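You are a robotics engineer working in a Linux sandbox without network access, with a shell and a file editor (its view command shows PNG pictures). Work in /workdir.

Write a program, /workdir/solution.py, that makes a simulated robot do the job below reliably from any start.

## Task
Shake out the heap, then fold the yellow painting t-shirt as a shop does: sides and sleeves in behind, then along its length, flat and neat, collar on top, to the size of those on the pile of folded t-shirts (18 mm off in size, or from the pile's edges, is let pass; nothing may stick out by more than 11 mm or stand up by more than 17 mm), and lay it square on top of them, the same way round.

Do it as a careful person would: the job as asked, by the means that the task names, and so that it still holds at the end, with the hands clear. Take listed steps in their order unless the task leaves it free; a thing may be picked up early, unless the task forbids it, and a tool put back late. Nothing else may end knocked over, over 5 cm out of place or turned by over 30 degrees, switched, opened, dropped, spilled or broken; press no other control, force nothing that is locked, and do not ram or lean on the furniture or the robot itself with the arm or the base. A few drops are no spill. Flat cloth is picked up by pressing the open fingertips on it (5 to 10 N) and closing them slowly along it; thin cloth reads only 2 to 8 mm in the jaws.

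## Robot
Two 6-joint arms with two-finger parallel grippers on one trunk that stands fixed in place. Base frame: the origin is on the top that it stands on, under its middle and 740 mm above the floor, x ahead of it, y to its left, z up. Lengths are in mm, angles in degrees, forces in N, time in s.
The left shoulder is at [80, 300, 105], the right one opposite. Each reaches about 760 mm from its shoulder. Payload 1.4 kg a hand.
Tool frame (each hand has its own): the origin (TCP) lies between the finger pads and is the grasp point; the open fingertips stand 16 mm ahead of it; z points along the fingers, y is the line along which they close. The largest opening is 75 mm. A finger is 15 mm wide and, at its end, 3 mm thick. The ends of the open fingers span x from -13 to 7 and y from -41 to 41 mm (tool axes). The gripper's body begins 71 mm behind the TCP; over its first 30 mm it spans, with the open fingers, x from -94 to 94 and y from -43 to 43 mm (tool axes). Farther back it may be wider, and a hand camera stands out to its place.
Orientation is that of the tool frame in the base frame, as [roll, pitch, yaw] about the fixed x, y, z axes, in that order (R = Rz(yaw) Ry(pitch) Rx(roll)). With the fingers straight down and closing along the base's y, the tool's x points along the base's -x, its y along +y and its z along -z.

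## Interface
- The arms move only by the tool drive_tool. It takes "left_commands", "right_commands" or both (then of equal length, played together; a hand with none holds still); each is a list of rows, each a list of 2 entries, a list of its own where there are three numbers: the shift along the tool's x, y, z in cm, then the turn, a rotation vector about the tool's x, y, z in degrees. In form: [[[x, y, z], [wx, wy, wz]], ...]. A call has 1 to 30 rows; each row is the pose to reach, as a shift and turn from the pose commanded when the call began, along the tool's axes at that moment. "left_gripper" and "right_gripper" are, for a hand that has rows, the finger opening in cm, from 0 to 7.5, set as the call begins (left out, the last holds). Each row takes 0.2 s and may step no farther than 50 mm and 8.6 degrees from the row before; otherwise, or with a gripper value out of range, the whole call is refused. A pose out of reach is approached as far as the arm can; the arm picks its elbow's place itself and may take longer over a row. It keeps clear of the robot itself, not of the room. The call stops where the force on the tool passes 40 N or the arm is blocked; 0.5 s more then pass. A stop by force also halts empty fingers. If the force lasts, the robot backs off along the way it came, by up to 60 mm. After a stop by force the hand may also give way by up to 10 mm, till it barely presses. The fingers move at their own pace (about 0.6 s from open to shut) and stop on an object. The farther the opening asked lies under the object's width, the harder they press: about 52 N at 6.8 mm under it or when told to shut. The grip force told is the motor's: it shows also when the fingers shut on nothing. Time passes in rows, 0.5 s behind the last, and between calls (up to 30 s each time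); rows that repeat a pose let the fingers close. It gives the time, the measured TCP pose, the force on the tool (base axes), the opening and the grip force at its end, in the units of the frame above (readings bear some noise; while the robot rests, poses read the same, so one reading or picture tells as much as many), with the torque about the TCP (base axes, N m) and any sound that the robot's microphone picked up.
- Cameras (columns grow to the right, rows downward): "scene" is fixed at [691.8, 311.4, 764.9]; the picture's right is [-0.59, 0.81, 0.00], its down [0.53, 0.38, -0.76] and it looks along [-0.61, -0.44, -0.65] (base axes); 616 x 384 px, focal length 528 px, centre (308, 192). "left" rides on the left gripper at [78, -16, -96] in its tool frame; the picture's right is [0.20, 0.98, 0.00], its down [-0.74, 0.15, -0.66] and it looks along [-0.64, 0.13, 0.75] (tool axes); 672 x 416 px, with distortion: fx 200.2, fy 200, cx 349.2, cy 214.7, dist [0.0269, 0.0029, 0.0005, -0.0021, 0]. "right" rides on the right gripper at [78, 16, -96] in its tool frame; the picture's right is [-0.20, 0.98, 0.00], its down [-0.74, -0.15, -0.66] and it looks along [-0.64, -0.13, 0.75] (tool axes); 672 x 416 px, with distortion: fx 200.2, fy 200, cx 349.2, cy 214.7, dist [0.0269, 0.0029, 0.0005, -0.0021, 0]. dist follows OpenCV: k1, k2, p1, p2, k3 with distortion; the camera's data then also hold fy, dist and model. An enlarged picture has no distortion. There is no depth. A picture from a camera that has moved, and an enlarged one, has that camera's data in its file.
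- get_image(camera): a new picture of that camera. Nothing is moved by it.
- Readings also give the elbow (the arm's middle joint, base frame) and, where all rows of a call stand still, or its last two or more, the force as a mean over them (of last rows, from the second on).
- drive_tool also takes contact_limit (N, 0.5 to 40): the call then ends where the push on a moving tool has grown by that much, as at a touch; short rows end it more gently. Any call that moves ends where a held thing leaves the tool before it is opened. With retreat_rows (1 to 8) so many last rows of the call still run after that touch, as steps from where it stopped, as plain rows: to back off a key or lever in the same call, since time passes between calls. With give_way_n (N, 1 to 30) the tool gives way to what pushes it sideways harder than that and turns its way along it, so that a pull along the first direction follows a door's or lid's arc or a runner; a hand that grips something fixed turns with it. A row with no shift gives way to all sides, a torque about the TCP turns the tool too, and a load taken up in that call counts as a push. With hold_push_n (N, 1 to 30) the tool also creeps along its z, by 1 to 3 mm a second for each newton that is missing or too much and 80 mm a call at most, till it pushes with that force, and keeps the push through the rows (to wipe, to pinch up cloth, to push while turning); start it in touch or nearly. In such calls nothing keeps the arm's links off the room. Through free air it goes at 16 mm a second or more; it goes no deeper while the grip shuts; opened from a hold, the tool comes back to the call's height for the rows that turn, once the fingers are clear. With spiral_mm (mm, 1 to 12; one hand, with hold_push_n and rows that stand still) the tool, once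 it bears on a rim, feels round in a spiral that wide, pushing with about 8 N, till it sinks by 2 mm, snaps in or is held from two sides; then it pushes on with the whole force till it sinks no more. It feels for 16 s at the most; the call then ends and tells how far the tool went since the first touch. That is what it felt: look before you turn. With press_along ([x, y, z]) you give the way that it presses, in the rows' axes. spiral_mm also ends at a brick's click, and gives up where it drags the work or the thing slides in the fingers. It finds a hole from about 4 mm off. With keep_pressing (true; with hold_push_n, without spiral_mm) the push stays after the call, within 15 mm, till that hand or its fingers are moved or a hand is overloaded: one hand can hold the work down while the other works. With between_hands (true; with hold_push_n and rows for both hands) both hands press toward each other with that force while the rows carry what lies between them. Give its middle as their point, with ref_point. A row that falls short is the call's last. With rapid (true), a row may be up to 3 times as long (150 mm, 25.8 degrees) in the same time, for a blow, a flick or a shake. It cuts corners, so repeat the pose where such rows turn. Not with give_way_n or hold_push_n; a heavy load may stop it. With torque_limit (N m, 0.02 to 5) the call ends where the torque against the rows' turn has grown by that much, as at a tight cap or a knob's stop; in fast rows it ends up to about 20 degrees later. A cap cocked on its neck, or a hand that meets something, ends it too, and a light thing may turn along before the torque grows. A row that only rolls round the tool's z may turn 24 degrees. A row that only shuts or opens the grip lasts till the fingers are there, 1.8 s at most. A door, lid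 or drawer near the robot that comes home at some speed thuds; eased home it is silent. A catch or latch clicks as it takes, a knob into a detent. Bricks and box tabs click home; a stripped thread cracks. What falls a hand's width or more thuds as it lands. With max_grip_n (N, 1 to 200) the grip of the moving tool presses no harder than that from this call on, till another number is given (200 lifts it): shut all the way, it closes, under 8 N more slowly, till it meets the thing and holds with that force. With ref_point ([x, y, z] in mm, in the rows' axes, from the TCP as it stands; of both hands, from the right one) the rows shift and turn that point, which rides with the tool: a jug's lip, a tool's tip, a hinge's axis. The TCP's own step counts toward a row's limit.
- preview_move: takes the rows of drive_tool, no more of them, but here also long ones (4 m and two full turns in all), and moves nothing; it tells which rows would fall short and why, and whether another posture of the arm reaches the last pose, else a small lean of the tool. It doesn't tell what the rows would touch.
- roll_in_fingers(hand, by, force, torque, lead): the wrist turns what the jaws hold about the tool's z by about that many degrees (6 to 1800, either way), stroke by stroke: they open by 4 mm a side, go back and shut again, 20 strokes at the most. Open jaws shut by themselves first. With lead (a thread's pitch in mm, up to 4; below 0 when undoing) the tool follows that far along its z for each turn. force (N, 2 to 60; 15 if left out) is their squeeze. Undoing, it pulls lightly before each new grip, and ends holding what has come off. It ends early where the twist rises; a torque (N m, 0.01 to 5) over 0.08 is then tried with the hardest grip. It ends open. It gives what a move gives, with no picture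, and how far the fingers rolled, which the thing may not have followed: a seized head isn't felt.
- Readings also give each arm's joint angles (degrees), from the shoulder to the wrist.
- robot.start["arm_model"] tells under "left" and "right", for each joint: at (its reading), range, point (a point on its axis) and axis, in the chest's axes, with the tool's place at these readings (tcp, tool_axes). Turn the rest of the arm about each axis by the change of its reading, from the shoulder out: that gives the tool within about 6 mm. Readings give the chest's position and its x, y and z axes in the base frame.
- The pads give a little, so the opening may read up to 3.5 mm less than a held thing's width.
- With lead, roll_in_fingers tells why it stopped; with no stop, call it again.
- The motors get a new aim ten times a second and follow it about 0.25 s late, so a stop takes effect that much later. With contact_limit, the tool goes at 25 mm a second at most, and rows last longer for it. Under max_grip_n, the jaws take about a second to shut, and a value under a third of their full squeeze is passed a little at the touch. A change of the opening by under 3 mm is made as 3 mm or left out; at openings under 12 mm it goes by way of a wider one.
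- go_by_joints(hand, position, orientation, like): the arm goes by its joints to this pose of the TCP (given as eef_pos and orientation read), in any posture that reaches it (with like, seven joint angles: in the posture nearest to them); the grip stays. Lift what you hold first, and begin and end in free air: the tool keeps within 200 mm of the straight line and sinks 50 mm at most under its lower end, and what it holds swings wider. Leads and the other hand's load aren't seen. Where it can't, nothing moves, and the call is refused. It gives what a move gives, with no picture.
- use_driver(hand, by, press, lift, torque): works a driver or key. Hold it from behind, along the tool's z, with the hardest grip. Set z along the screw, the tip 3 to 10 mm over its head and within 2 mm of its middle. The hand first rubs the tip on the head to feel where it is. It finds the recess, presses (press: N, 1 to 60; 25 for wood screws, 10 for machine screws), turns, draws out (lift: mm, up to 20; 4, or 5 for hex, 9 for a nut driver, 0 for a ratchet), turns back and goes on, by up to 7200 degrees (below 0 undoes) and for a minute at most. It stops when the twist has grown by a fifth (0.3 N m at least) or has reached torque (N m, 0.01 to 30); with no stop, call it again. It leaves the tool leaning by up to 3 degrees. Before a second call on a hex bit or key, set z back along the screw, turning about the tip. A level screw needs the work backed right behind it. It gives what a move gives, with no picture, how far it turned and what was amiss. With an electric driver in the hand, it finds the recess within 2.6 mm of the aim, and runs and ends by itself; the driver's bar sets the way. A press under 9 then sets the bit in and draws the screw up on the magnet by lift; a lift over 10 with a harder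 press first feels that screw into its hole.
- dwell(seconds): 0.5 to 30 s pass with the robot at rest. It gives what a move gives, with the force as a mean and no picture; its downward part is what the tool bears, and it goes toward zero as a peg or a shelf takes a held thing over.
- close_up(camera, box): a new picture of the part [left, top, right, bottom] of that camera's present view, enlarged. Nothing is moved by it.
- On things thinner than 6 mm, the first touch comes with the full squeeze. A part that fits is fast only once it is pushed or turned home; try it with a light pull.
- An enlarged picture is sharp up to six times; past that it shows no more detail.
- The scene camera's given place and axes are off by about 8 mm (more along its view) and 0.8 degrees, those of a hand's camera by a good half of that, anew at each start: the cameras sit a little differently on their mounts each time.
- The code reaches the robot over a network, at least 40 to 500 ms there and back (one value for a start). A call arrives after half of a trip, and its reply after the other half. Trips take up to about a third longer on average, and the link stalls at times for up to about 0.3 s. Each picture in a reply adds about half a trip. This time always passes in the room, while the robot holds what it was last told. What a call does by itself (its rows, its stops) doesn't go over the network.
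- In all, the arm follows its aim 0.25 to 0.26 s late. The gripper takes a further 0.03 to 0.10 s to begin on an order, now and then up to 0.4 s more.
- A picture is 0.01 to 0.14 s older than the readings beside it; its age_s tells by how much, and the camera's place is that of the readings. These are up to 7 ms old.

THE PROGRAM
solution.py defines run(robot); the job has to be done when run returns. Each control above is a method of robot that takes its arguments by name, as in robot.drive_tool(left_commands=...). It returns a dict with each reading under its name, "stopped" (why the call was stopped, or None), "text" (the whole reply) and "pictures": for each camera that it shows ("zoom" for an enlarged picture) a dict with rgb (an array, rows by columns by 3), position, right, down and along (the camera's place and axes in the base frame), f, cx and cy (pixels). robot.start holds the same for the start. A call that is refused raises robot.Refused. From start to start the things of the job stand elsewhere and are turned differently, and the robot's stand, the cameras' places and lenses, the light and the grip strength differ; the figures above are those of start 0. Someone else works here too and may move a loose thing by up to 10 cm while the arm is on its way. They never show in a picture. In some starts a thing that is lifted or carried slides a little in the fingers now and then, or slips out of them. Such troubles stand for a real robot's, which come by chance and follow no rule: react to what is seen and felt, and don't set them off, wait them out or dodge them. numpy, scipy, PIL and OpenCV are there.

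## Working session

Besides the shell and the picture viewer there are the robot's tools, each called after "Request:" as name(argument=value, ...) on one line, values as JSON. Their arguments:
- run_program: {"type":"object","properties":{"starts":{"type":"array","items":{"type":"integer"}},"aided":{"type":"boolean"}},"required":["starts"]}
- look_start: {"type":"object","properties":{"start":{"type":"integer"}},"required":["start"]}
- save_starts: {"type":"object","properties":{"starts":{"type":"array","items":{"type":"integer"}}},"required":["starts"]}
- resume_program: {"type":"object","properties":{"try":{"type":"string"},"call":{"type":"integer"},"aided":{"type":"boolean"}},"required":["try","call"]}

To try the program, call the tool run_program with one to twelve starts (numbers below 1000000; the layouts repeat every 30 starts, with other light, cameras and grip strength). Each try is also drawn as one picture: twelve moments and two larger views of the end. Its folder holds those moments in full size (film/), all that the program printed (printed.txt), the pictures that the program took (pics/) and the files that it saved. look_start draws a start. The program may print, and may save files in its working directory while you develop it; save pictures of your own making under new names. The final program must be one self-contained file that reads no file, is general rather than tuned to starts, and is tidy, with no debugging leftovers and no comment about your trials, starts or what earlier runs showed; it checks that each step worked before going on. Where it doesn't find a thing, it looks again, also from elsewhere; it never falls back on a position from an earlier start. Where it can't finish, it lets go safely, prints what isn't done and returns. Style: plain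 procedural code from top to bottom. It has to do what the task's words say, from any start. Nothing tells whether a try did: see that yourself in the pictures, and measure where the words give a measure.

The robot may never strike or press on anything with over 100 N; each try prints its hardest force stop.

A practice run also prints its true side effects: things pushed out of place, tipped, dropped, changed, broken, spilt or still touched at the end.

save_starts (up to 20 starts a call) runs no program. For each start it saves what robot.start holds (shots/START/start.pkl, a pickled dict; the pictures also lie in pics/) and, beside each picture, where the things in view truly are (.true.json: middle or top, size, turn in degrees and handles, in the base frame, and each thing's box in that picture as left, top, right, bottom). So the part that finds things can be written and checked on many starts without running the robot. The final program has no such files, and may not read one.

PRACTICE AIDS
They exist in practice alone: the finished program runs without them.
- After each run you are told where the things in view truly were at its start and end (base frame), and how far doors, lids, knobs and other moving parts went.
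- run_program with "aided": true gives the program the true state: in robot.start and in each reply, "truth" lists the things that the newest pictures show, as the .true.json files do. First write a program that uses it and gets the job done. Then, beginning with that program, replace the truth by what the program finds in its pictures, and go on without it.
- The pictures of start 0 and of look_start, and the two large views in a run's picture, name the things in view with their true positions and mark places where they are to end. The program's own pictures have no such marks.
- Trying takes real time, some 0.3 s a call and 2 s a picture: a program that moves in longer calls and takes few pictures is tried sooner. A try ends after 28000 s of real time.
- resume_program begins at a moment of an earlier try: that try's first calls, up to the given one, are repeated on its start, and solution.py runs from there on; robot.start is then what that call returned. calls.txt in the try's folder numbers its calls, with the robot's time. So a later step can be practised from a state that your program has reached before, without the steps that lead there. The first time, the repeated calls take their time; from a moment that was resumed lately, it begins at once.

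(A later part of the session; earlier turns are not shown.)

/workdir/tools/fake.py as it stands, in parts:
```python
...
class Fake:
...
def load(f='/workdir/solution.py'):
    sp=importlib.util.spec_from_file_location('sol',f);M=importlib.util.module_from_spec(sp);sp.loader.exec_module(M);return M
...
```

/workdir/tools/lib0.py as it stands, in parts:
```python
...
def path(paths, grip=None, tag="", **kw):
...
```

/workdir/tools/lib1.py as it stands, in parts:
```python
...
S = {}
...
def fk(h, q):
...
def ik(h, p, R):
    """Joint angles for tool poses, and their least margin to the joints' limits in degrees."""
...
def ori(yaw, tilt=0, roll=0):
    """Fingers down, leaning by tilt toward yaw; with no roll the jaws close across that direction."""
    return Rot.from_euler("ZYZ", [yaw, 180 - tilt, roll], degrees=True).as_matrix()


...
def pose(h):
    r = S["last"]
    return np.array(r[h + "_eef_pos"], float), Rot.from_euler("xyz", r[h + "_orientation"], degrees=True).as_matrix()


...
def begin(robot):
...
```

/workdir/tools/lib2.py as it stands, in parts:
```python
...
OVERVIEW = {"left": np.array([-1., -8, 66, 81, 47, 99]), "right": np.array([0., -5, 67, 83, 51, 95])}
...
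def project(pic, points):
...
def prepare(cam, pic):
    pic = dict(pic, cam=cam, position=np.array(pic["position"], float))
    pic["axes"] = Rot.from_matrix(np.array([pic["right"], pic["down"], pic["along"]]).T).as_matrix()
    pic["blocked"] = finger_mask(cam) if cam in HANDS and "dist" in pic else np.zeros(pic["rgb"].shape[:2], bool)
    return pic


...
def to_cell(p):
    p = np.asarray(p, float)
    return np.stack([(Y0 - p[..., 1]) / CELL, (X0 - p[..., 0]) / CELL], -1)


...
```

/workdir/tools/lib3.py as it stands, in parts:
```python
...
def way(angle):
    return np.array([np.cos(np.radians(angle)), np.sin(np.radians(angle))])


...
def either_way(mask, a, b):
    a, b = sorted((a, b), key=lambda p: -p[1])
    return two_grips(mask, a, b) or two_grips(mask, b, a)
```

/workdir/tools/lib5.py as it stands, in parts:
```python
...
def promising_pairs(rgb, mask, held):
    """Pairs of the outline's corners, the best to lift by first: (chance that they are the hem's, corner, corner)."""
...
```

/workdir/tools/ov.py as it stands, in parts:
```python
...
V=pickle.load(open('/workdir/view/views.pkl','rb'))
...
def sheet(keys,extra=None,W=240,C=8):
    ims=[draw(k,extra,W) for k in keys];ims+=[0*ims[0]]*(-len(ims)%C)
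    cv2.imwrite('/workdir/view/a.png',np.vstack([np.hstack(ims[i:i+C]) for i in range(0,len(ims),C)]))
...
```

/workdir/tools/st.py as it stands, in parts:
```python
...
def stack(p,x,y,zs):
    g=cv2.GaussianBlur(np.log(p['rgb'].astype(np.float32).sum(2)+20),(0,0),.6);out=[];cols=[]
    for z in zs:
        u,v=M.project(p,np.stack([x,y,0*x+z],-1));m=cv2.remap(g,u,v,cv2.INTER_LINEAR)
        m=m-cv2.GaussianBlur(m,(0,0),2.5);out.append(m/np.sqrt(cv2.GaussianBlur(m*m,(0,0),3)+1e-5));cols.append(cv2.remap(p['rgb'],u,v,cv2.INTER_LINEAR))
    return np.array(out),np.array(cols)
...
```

View /workdir/view/a.png

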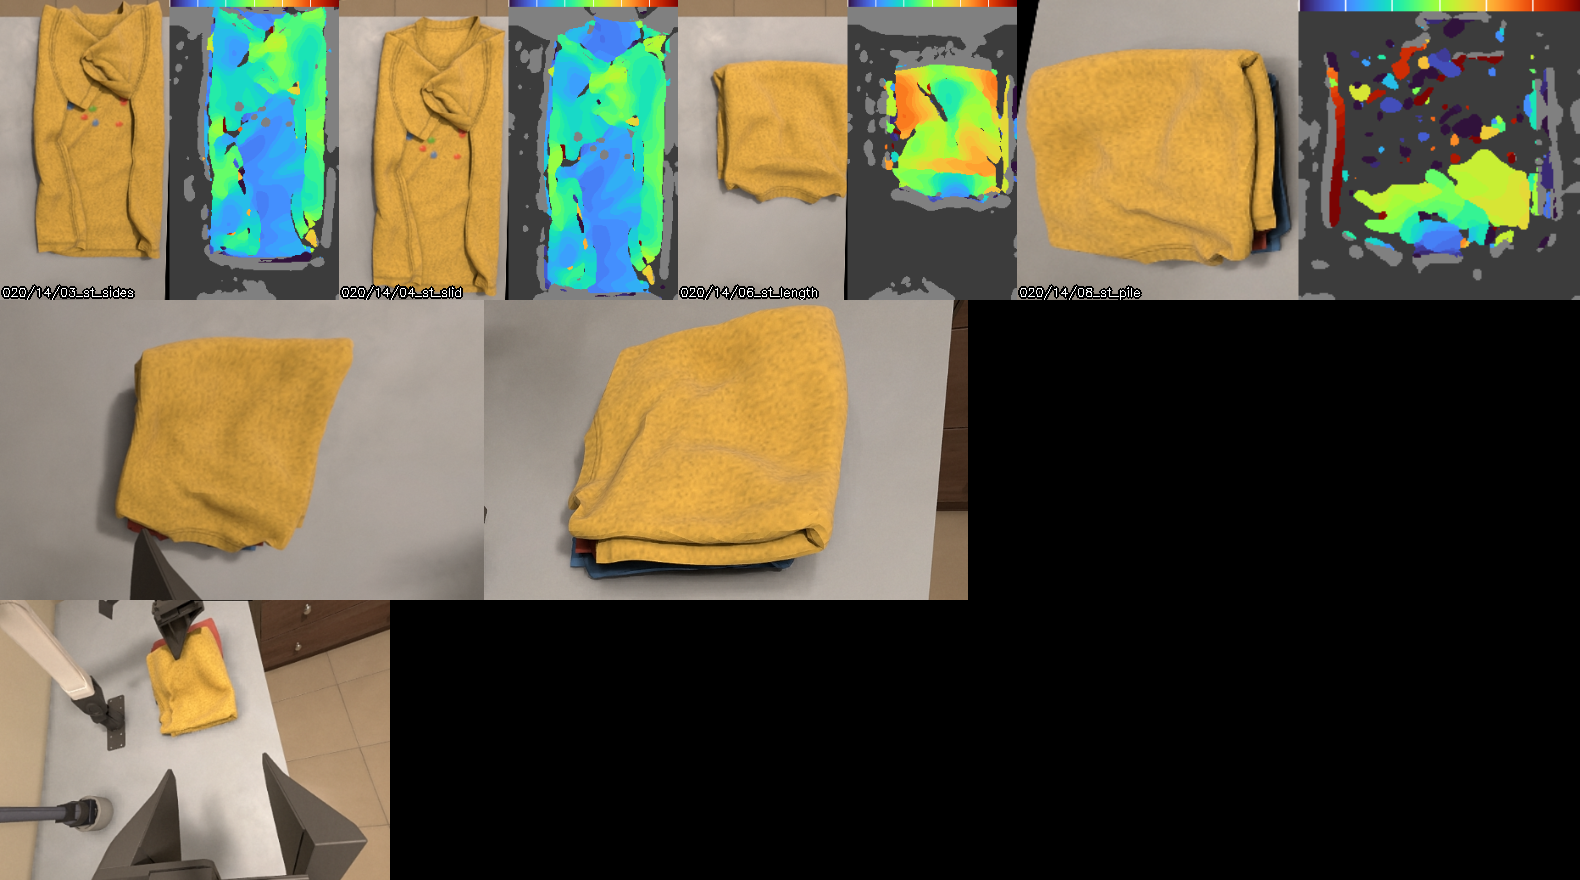

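```bash
cd /workdir; cat /tmp/hv.py; echo ------; cat /tmp/pp.py; echo ------; python - <<'F'
import pickle,numpy as np
P=pickle.load(open('/tmp/piles.pkl','rb'));print(type(P)); print(np.round(P,0) if not isinstance(P,dict) else P)
import sys;sys.path.insert(0,'tools');import fake
M=fake.load();F=fake.Fake(M,0)
import os;os.chdir('/tmp');M.begin(F)
for n,q in (('pile',M.PILE),('st',M.STEREO),('ov',M.OVERVIEW)):
  for h in M.HANDS:
    p,R=M.fk(h,q[h])[:2];s=1 if h=='left' else -1
    print(n,h,'tcp',p.round(),'cam',(p+R@[78,-16*s,-96]).round(),'along',(R@[-.64,.13*s,.75]).round(2),'z',R[:,2].round(2),'x',R[:,0].round(2))
print(M.S['arm']['left']['range'])
F
```

```text
import sys;sys.path.insert(0,'/workdir/tools')
from ov import *
class R: pass
r=R();r.start=pickle.load(open('/workdir/shots/0/start.pkl','rb'));M.begin(r)
for d in range(600,760,20):
    p=np.array([60,300])+d*M.way(-50);pt,Rm=M.aim('left',np.r_[p,0],M.ori(-50));print(d,round(np.degrees(np.arccos(-Rm[2,2]))),end='; ')
print()
ks=[k for k in V if k.endswith('hem')]
def extra(im,d,k):
    mask,rgb=d['mask'],d['rgb']
    fr=M.shirt_frame(mask,d['held']['left'],d['held']['right'])
    if fr is None: print(k,None);return
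    o,ax,half=fr
    u,v=ax@(M.mask_points(mask)-o).T
    w=[(u[abs(v-t)<5].max()-u[abs(v-t)<5].min())/2 for t in (60,120,180,230)] if v.max()>240 else [0]*4
    dark,inner=M.creases(rgb,mask);uu,vv=np.moveaxis((M.cells()[...,:2]-o)@ax.T,-1,0)
    r,g,b=np.moveaxis(rgb+3.,-1,0);paint=cv2.dilate(np.uint8(abs(g/r-np.median((g/r)[mask]))>.07),M.disc(3))>0
    sel=(inner>0)&(abs(uu)<140)&(vv>50)&(vv<400)&~paint
    sl=[(round(np.sum((s*u>half+10)&(v>230))*4),round((s*u[v>230]).max()-half)) if v.max()>240 else 0 for s in (1,-1)]
    T=d['T'];n=ax@(np.array(T['neck'][:2])-o);hc=(np.array(T['own_corners'])[:2,:2]-o)@ax.T
    print('%-14s open %.2f ang %3d half %3d w %s crease %4.1f %4.1f sl %s len %d neck %s hemc %s paint %d'%(k,T['lies_open'],M.heading(ax[1]),half,np.int32(w),1000*dark[sel].mean(),100*(dark[sel]>.07).mean(),sl,v.max(),np.int32(n),np.int32(hc).ravel(),M.paint_area(rgb,mask)))
    for s in (-105,0,105): cv2.line(im,*[tuple(np.int32(M.to_cell(o+s*ax[0]+t*ax[1]))) for t in (0,480)],(255,255,255),1)
sheet(ks,extra,270,7)
------
import sys;sys.path.insert(0,'/workdir/tools')
from ov import *
class R: pass
r=R();r.start=pickle.load(open('/workdir/shots/0/start.pkl','rb'));M.begin(r)
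ks=[k for k in V if k.endswith(('out','far')) and V[k]['held'] and len(V[k]['held'])==2 and all(a in k for a in sys.argv[1:])]
res=[]
def extra(im,d,k):
    for n,(p,a,b) in enumerate(M.promising_pairs(d['rgb'],d['mask'],d['held'])):
        g=M.either_way(d['mask'],a,b)
        if g or n==0: cv2.line(im,tuple(np.int32(M.to_cell(a))),tuple(np.int32(M.to_cell(b))),(255,255,255) if g else (0,0,0),2)
        if g: break
    cv2.putText(im,'%.2f %d'%(p,n),(430,300),0,.7,(0,0,0),2)
    T=np.array(d['T']['own_corners'])[:,:2];s=''
    for q in (a,b):
        e=np.linalg.norm(T-q,axis=1);s+='HHCC'[e.argmin()] if e.min()<55 else '-'
    res.append((s,round(p,2)))
sheet(ks,extra,240,8);print(sorted(res,key=lambda t:-t[1]))
------
<class 'dict'>
{0: ([357.0, 412.0], 7.0), 1: ([322.0, 417.0], 8.0), 2: ([346.0, 387.0], -4.0), 3: ([324.0, 383.0], -7.0), 4: ([377.0, 358.0], -9.0), 5: ([380.0, 424.0], -1.0), 6: ([323.0, 410.0], -8.0), 7: ([367.0, 352.0], -3.0), 8: ([331.0, 463.0], 1.0), 9: ([368.0, 426.0], 4.0), 10: ([310.0, 400.0], 10.0), 11: ([336.0, 338.0], -2.0), 12: ([330.0, 361.0], -11.0), 13: ([368.0, 339.0], -13.0), 14: ([336.0, 415.0], 3.0), 15: ([329.0, 342.0], 27.0), 16: ([325.0, 445.0], -16.0), 17: ([357.0, 429.0], 4.0), 18: ([343.0, 411.0], -7.0), 19: ([339.0, 429.0], -6.0), 20: ([378.0, 331.0], -4.0), 21: ([379.0, 379.0], -11.0), 22: ([334.0, 450.0], -21.0), 23: ([359.0, 364.0], 21.0), 24: ([375.0, 373.0], 0.0), 25: ([333.0, 325.0], -16.0), 26: ([390.0, 431.0], 9.0), 27: ([368.0, 417.0], 17.0), 28: ([393.0, 401.0], 6.0), 29: ([334.0, 375.0], 16.0)}
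pile left tcp [234. 545. 294.] cam [254. 528. 416.] along [-0.19  0.14 -0.97] z [ 0.49  0.23 -0.84] x [ 0.87 -0.14  0.47]
pile right tcp [316.  76. 307.] cam [340.  55. 427.] along [-0.18  0.14 -0.97] z [-0.29  0.74 -0.61] x [-0.24  0.56  0.79]
st left tcp [337. 149. 310.] cam [313. 135. 432.] along [ 0.19  0.14 -0.97] z [ 0.28 -0.53 -0.8 ] x [-0.15 -0.85  0.51]
st right tcp [ 338. -223.  311.] cam [ 308. -209.  431.] along [ 0.24 -0.13 -0.96] z [ 0.42  0.51 -0.75] x [-0.06  0.84  0.54]
ov left tcp [336. 160. 426.] cam [277. 169. 536.] along [ 0.46 -0.06 -0.88] z [ 0.49 -0.67 -0.55] x [-0.31 -0.73  0.61]
ov right tcp [ 349. -161.  394.] cam [ 297. -162.  508.] along [ 0.41 -0.01 -0.91] z [ 0.45  0.63 -0.64] x [-0.29  0.77  0.56]
[[-148.  173.]
 [ -88.  118.]
 [   2.  175.]
 [ -88.   88.]
 [   2.  178.]
 [-118.  118.]]
```

```bash
cd /workdir; cat > /tmp/pv2.py <<'F'
import pickle,numpy as np,sys,os
sys.path.insert(0,'/workdir/tools');import fake
M=fake.load();F=fake.Fake(M,0);os.chdir('/tmp');M.begin(F)
pic0=M.prepare('left',F.start['pictures']['left']);p0,R0=M.pose('left')
cp=R0.T@(pic0['position']-p0);ca=R0.T@pic0['axes'];print(cp,ca.round(2))
g=np.stack(np.meshgrid(np.arange(-150,151,30),np.arange(-150,151,30)),-1).reshape(-1,2)
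res=[]
for z in (380,420):
 for yaw in range(-90,91,15):
  for tilt in range(40,76,5):
   for roll in (-15,0,15):
    R=M.ori(yaw,tilt,roll);worst=99;out=0;off=0
    for c in ((310,325),(393,325),(310,463),(393,463)):
      for d in ((0,0),):
        cam=np.r_[np.add(c,d),z];p=cam-R@cp;q,m=M.ik('left',p,R);worst=min(worst,m)
    c=np.array([350,400]);cam=np.r_[c,z];pic=dict(pic0,position=cam,axes=R@ca)
    u,v=M.project(pic,np.c_[g+c,np.full(len(g),60)])
    ok=(u>4)&(u<668)&(v>4)&(v<412);bl=pic0['blocked'][np.clip(v,0,415).astype(int),np.clip(u,0,671).astype(int)]
    out=np.sum(~ok|bl);q,m=M.ik('left',cam-R@cp,R)
    if out<=1 and worst>8: res.append((np.abs(q-M.OVERVIEW['left']).max().round(),z,yaw,tilt,roll,round(worst),out,q.round(),(R@ca)[:,2].round(2),v.min().round()))
for r in sorted(res,key=lambda r:r[0])[:25]:print(r)
print(len(res))
F
python /tmp/pv2.py
```

```text
[ 79.46958107 -16.93175418 -97.29378904] [[ 0.2  -0.74 -0.64]
 [ 0.98  0.15  0.13]
 [ 0.   -0.66  0.75]]
0
```

```bash
cd /workdir; sed -i 's/range(40,76,5)/range(20,76,5)/; s/out<=1 and worst>8/out<=12 and worst>0/; s/key=lambda r:r\[0\]/key=lambda r:(r[6],r[0])/; s/range(-90,91,15)/range(-135,136,15)/' /tmp/pv2.py; python /tmp/pv2.py
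```

```text
[ 79.46958107 -16.93175418 -97.29378904] [[ 0.2  -0.74 -0.64]
 [ 0.98  0.15  0.13]
 [ 0.   -0.66  0.75]]
0
```

```bash
cd /workdir; sed -i 's/out<=12 and worst>0/out<=12 and worst>-30/; s/key=lambda r:(r\[6\],r\[0\])/key=lambda r:-r[5]/' /tmp/pv2.py; python /tmp/pv2.py
```

```text
[ 79.46958107 -16.93175418 -97.29378904] [[ 0.2  -0.74 -0.64]
 [ 0.98  0.15  0.13]
 [ 0.   -0.66  0.75]]
0
```

```bash
cd /workdir; sed -i 's/for roll in (-15,0,15)/for roll in (165,180,195)/; s/out<=12 and worst>-30/out<=4 and worst>4/; s/key=lambda r:-r\[5\]/key=lambda r:(r[6],r[0])/;s/range(-135,136,15)/range(-180,180,15)/' /tmp/pv2.py; python /tmp/pv2.py
```

```text
[ 79.46958107 -16.93175418 -97.29378904] [[ 0.2  -0.74 -0.64]
 [ 0.98  0.15  0.13]
 [ 0.   -0.66  0.75]]
0
```

```bash
cd /workdir; sed -i 's/for roll in (165,180,195)/for roll in range(-180,180,15)/; s/range(20,76,5)/range(0,41,8)/; s/out<=4 and worst>4/out<=14 and worst>4/; s/range(-180,180,15):\n  for tilt/range(-180,180,30):/; s/for z in (380,420)/for z in (420,470)/' /tmp/pv2.py; python /tmp/pv2.py
```

```text
[ 79.46958107 -16.93175418 -97.29378904] [[ 0.2  -0.74 -0.64]
 [ 0.98  0.15  0.13]
 [ 0.   -0.66  0.75]]
0
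```

```bash
cd /workdir; cat > /tmp/pv2.py <<'F'
import pickle,numpy as np,sys,os
sys.path.insert(0,'/workdir/tools');import fake
M=fake.load();F=fake.Fake(M,0);os.chdir('/tmp');M.begin(F)
pic0=M.prepare('left',F.start['pictures']['left']);p0,R0=M.pose('left')
cp=R0.T@(pic0['position']-p0);ca=R0.T@pic0['axes']
g=np.stack(np.meshgrid(np.arange(-135,136,30),np.arange(-120,121,30)),-1).reshape(-1,2)
rng=np.random.default_rng(0);res=[];c=np.array([350,400])
for k in range(60000):
    q=rng.uniform([-90,-50,30,20,20,-105],[50,50,130,80,160,105]);p,R=M.fk('left',q)[:2];cam=p+R@cp
    if np.linalg.norm(cam[:2]-c)>130 or not 300<cam[2]<520 or p[2]<170: continue
    pic=dict(pic0,position=cam,axes=R@ca)
    u,v=M.project(pic,np.c_[g+c,np.full(len(g),60)])
    ok=(u>4)&(u<668)&(v>4)&(v<412);bl=pic0['blocked'][np.clip(v,0,415).astype(int),np.clip(u,0,671).astype(int)]
    res.append((int(np.sum(~ok|bl)),round(np.linalg.norm(cam[:2]-c)),cam.round(),q.round(),R[:,2].round(2),R[:,0].round(2),round(v.min()),round(v.max())))
for r in sorted(res,key=lambda r:r[0]*10+r[1])[:25]:print(*r)
print(len(res))
F
python /tmp/pv2.py
```

```text
12 17 [333. 399. 341.] [-49.  -1.  93.  79.  63.  73.] [ 0.44 -0.19 -0.88] [ 0.4  -0.83  0.38] -25 275
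1 128 [228. 362. 511.] [-71. -33.  84.  72.  61.  97.] [ 0.7   0.53 -0.49] [ 0.71 -0.6   0.37] 40 253
11 35 [382. 385. 477.] [-39.   1.  62.  72.  72.  92.] [ 0.71  0.19 -0.68] [ 0.46 -0.86  0.24] 55 291
7 82 [272. 425. 357.] [-65. -11. 104.  78.  51.  72.] [ 0.62 -0.16 -0.77] [ 0.51 -0.67  0.54] 7 266
13 34 [351. 366. 388.] [-41.   1.  78.  76.  63.  69.] [ 0.58 -0.11 -0.81] [ 0.16 -0.96  0.24] 30 283
12 58 [301. 431. 432.] [-59.  -6.  85.  65.  48.  77.] [ 0.8   0.03 -0.6 ] [ 0.33 -0.86  0.4 ] 41 294
6 118 [249. 338. 390.] [-58. -39. 110.  75.  64.  93.] [ 0.64  0.19 -0.75] [ 0.66 -0.65  0.39] -4 234
12 63 [342. 337. 375.] [-35. -21. 103.  68.  72. 103.] [ 0.56  0.03 -0.83] [ 0.57 -0.73  0.37] 47 283
8 107 [263. 338. 382.] [-50. -18.  96.  62.  52.  55.] [ 0.79 -0.01 -0.61] [-0.   -1.    0.02] 7 273
14 51 [361. 350. 377.] [-35. -13.  92.  71.  82.  95.] [ 0.5   0.18 -0.85] [ 0.57 -0.81  0.16] -38 255
10 93 [259. 381. 322.] [-63. -22. 116.  68.  56.  69.] [ 0.61 -0.03 -0.79] [ 0.45 -0.8   0.38] -66 260
13 66 [297. 361. 311.] [-50. -24. 118.  60.  67.  82.] [ 0.57  0.06 -0.82] [ 0.51 -0.81  0.29] -89 270
13 69 [286. 373. 367.] [-48.  -2.  88.  71.  47.  46.] [ 0.7  -0.23 -0.67] [-0.15 -0.97  0.17] 29 296
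10 102 [307. 493. 304.] [-64.   1. 109.  65.  47.  84.] [ 0.64 -0.24 -0.73] [ 0.58 -0.46  0.67] 22 302
14 62 [291. 382. 324.] [ 13.  -6. 101.  70. 123. -72.] [ 0.33  0.49 -0.81] [-0.24  0.87  0.43] -90 241
11 94 [264. 363. 346.] [  25.  -29.  114.   80.  118. -101.] [ 0.41  0.34 -0.85] [0.42 0.76 0.5 ] -31 237
17 35 [319. 417. 502.] [-53. -14.  82.  55.  61. 102.] [ 0.83  0.3  -0.47] [ 0.51 -0.75  0.43] 110 344
8 126 [225. 409. 409.] [-79. -35. 109.  66.  56.  90.] [ 0.65  0.42 -0.63] [ 0.75 -0.51  0.43] -49 225
11 96 [267. 447. 374.] [-68. -27. 115.  59.  57. 102.] [ 0.68  0.22 -0.7 ] [ 0.72 -0.42  0.56] 30 259
12 87 [263. 394. 352.] [-63. -19. 112.  63.  48.  72.] [ 0.73 -0.04 -0.68] [ 0.38 -0.81  0.45] 11 281
11 98 [260. 439. 306.] [-65.   3. 105.  79.  47.  49.] [ 0.58 -0.36 -0.73] [ 0.26 -0.76  0.59] -3 290
11 100 [256. 367. 435.] [-58. -36.  97.  75.  77. 102.] [ 0.55  0.46 -0.7 ] [ 0.81 -0.51  0.3 ] -61 207
9 120 [234. 370. 479.] [-68. -38.  95.  66.  67. 101.] [ 0.64  0.58 -0.5 ] [ 0.76 -0.53  0.37] 9 260
13 83 [267. 407. 319.] [-63. -13. 113.  61.  50.  64.] [ 0.69 -0.08 -0.72] [ 0.33 -0.85  0.4 ] -41 280
18 37 [350. 437. 450.] [-51.  -2.  79.  60.  53.  89.] [ 0.81  0.05 -0.59] [ 0.37 -0.82  0.43] 82 326
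4042
```

```bash
cd /workdir; cat > /tmp/pv3.py <<'F'
import pickle,numpy as np,sys,os
sys.path.insert(0,'/workdir/tools');import fake
from scipy.optimize import differential_evolution as de
M=fake.load();F=fake.Fake(M,0);os.chdir('/tmp');M.begin(F)
pic0=M.prepare('left',F.start['pictures']['left']);p0,R0=M.pose('left')
cp=R0.T@(pic0['position']-p0);ca=R0.T@pic0['axes']
import cv2
free=np.uint8(~pic0['blocked']);free[:3]=0;free[-3:]=0;free[:,:3]=0;free[:,-3:]=0
D=cv2.distanceTransform(free,cv2.DIST_L2,3)-cv2.distanceTransform(1-free,cv2.DIST_L2,3)
t=np.linspace(0,2*np.pi,48);g=np.c_[np.clip(175*np.cos(t),-145,145),np.clip(175*np.sin(t),-140,140)]
C=np.array([(300,315),(400,315),(300,470),(400,470),(350,400)],float)
def ev(x,show=False):
    R=M.ori(*x[3:6]);cost=0;b=55*M.way(x[6])
    for s in (1,-1):
        off=np.r_[x[:2]+s*b,x[2]];pic=dict(pic0,position=off,axes=R@ca)
        u,v=M.project(pic,np.c_[g,np.full(len(g),62)])
        d=D[np.clip(v,0,415).astype(int),np.clip(u,0,671).astype(int)]+np.minimum(v,0)
        q,m=M.ik('left',np.c_[C,0*C[:,0]]+off-R@cp,np.tile(R,(len(C),1,1)))
        cost+=10*max(5-d.min(),0)+20*max(7-m.min(),0)+np.linalg.norm(off[:2])/2+x[2]/4
        if show: print((off-R@cp).round(),off.round(),d.min(),m.round(),q[-1].round(),R[:,2].round(2),R[:,0].round(2))
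    return cost
for seed in range(3):
    r=de(ev,[(-200,100),(-200,200),(330,540),(-90,90),(0,70),(-180,180),(0,180)],seed=seed,maxiter=120,popsize=14,tol=1e-3,polish=False);print(r.fun,r.x.round());ev(r.x,True)
F
python /tmp/pv3.py
```

```text
417.8382713771398 [ -16.    4.  386.    2.   70. -107.    0.]
[113.  78. 315.] [ 39.   4. 386.] -4.1079 [23. 19. 36. 28. 27.] [-42.  -3. 102.  17.  53.  91.] [ 0.94  0.03 -0.35] [ 0.14 -0.95  0.28]
[  3.  77. 315.] [-71.   4. 386.] -2.865 [37. 24. 25. 38. 37.] [-58. -17. 111.  30.  39.  80.] [ 0.94  0.03 -0.35] [ 0.14 -0.95  0.28]
417.527215735194 [ -26.   -6.  385.    2.   70. -106.    0.]
[105.  69. 316.] [ 29.  -6. 385.] -4.1079 [24. 20. 38. 30. 28.] [-41.  -6. 104.  17.  54.  90.] [ 0.94  0.04 -0.34] [ 0.13 -0.96  0.25]
[ -5.  69. 316.] [-81.  -7. 385.] -2.865 [37. 25. 24. 37. 36.] [-59. -20. 112.  31.  38.  78.] [ 0.94  0.04 -0.34] [ 0.13 -0.96  0.25]
417.87014809651487 [ -23.    5.  386.    2.   70. -107.    0.]
[107.  79. 315.] [ 32.   5. 386.] -4.1079 [23. 19. 37. 28. 27.] [-42.  -4. 103.  17.  53.  91.] [ 0.94  0.04 -0.35] [ 0.14 -0.95  0.28]
[ -3.  79. 315.] [-78.   4. 386.] -2.865 [36. 24. 24. 37. 36.] [-60. -18. 111.  31.  38.  79.] [ 0.94  0.04 -0.35] [ 0.14 -0.95  0.28]
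```

```bash
cd /workdir; sed -i 's/np.clip(175\*np.cos(t),-145,145),np.clip(175\*np.sin(t),-140,140)/np.clip(165*np.cos(t),-130,130),np.clip(165*np.sin(t),-122,122)/; s/cost+=10\*max(5-d.min(),0)/cost+=max(abs(u.mean()-345)-70,0)+3*np.maximum(2-d,0).sum()/; s/(330,540),(-90,90),(0,70)/(330,600),(-90,90),(0,60)/' /tmp/pv3.py; python /tmp/pv3.py
```

```text
822.4321173104738 [ -99.  162.  331.    3.   41. -161.   79.]
[-86. 226. 204.] [-88. 216. 331.] -5.0629 [15. 12.  7. 19. 21.] [-79.  11.  90.  67.  50.  89.] [ 0.66  0.04 -0.75] [ 0.73 -0.28  0.62]
[-107.  118.  204.] [-110.  108.  331.] -18.5593 [ 2.  2. 11. 20. 21.] [-79. -13. 114.  67.  50.  89.] [ 0.66  0.04 -0.75] [ 0.73 -0.28  0.62]
694.3700580616944 [ -27. -106.  444.   20.   51.  -93.    0.]
[ 61. -11. 366.] [  28. -106.  444.] -2.865 [13. 13. 23. 27. 26.] [-22. -11.  78.  62.  88.  91.] [ 0.74  0.26 -0.63] [ 0.37 -0.93  0.04]
[-49. -11. 366.] [ -82. -106.  444.] 0.955 [ 6. 13.  6. 22. 17.] [-40. -27.  87.  71.  74.  80.] [ 0.74  0.26 -0.63] [ 0.37 -0.93  0.04]
690.9187089058895 [-14. -94. 449.  20.  50. -95.   1.]
[ 71.   1. 369.] [ 41. -93. 449.] -2.865 [13. 12. 21. 23. 25.] [-24.  -7.  74.  63.  87.  92.] [ 0.72  0.26 -0.64] [ 0.39 -0.92  0.06]
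[-39.  -2. 369.] [-69. -95. 449.] 0.955 [ 7. 13.  7. 21. 16.] [-40. -24.  84.  72.  75.  82.] [ 0.72  0.26 -0.64] [ 0.39 -0.92  0.06]
```

```bash
cd /workdir; cat > /tmp/pq.py <<'F'
import sys;sys.path.insert(0,'/workdir/tools')
from ov import *
class R: pass
r=R();r.start=pickle.load(open('/workdir/shots/0/start.pkl','rb'));M.begin(r)
ks=[k for k in V if k.endswith(('out','far')) and V[k]['held'] and len(V[k]['held'])==2]
n=0
def extra(im,d,k):
    prs=M.promising_pairs(d['rgb'],d['mask'],d['held']);T=np.array(d['T']['own_corners'])[:,:2]
    out=[]
    for n,(p,a,b) in enumerate(prs[:8]):
        g=M.either_way(d['mask'],a,b);s=''
        for q in (a,b):
            e=np.linalg.norm(T-q,axis=1);s+='HHCC'[e.argmin()] if e.min()<55 else '-'
        out.append('%s %.2f%s'%(s,p,'' if g else ' X %s %s'%(np.int32(a),np.int32(b))))
        if g or n==0: cv2.line(im,tuple(np.int32(M.to_cell(a))),tuple(np.int32(M.to_cell(b))),(255,255,255) if g else (0,0,0),2)
        if g: break
    print(k,round(np.linalg.norm(d['held']['left']-d['held']['right'])),' | '.join(out))
sheet(ks,extra,240,8)
F
time python /tmp/pq.py
```

```text
009/0/04_far 302 -H 0.45
009/0/07_far 382 -- 0.00
009/1/03_far 375 HH 0.70
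009/10/02_far 243 HH 0.53
009/11/03_far 375 -C 0.09
009/11/06_far 484 -- 0.00
009/2/02_far 319 H- 0.26 X [409 163] [166 125] | HH 0.20
009/4/02_far 312 HH 0.30
009/5/03_far 373 HH 0.72
009/7/02_far 245 HH 0.74
009/8/02_far 277 HC 0.00
009/8/04_far 434 C- 0.00
010/12/04_out 540 HH 0.74
010/13/03_out 375 -C 0.00
010/13/04_out 406 HH 0.76
010/13/08_out 426 HH 0.62 X [ 283 -211] [ 526 -266] | CH 0.04
010/13/09_out 518 CC 0.00
010/14/03_out 386 HH 0.73
010/15/03_out 367 -- 0.00
010/15/04_out 473 HH 0.72
010/16/03_out 403 HH 0.67
010/16/06_out 484 HH 0.14
010/16/07_out 381 H- 0.35
010/16/08_out 564 -C 0.00
010/16/09_out 486 HH 0.76
010/17/03_out 359 -- 0.00
010/17/04_out 419 -- 0.00
010/17/05_out 439 HH 0.40
010/17/06_out 388 H- 0.25
010/17/07_out 399 -H 0.06
010/17/08_out 518 HH 0.38
010/17/09_out 422 HH 0.59 X [ 237 -212] [ 512 -266] | HC 0.01
010/18/03_out 390 HH 0.46
010/18/04_out 534 HC 0.20
010/18/05_out 471 HH 0.77
010/18/09_out 489 HH 0.45
010/19/03_out 403 HH 0.67
010/20/03_out 365 C- 0.00
010/20/04_out 520 CC 0.00
010/20/05_out 503 HH 0.78
010/20/09_out 476 HC 0.21
010/21/04_out 522 HH 0.37
010/22/03_out 478 -- 0.38
010/22/04_out 493 -- 0.00
010/22/05_out 533 HH 0.36
010/22/06_out 457 H- 0.00
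010/22/07_out 500 C- 0.35
010/22/08_out 366 H- 0.00
010/22/09_out 542 H- 0.00
010/23/03_out 380 H- 0.36
010/23/04_out 426 HH 0.76
010/23/05_out 516 -H 0.37
010/23/06_out 377 CH 0.00
010/23/07_out 544 -H 0.23 X [ 294 -151] [ 525 -275] | C- 0.00
010/23/08_out 476 HH 0.74
real	0m52.086s
user	0m51.408s
sys	0m0.419s
```

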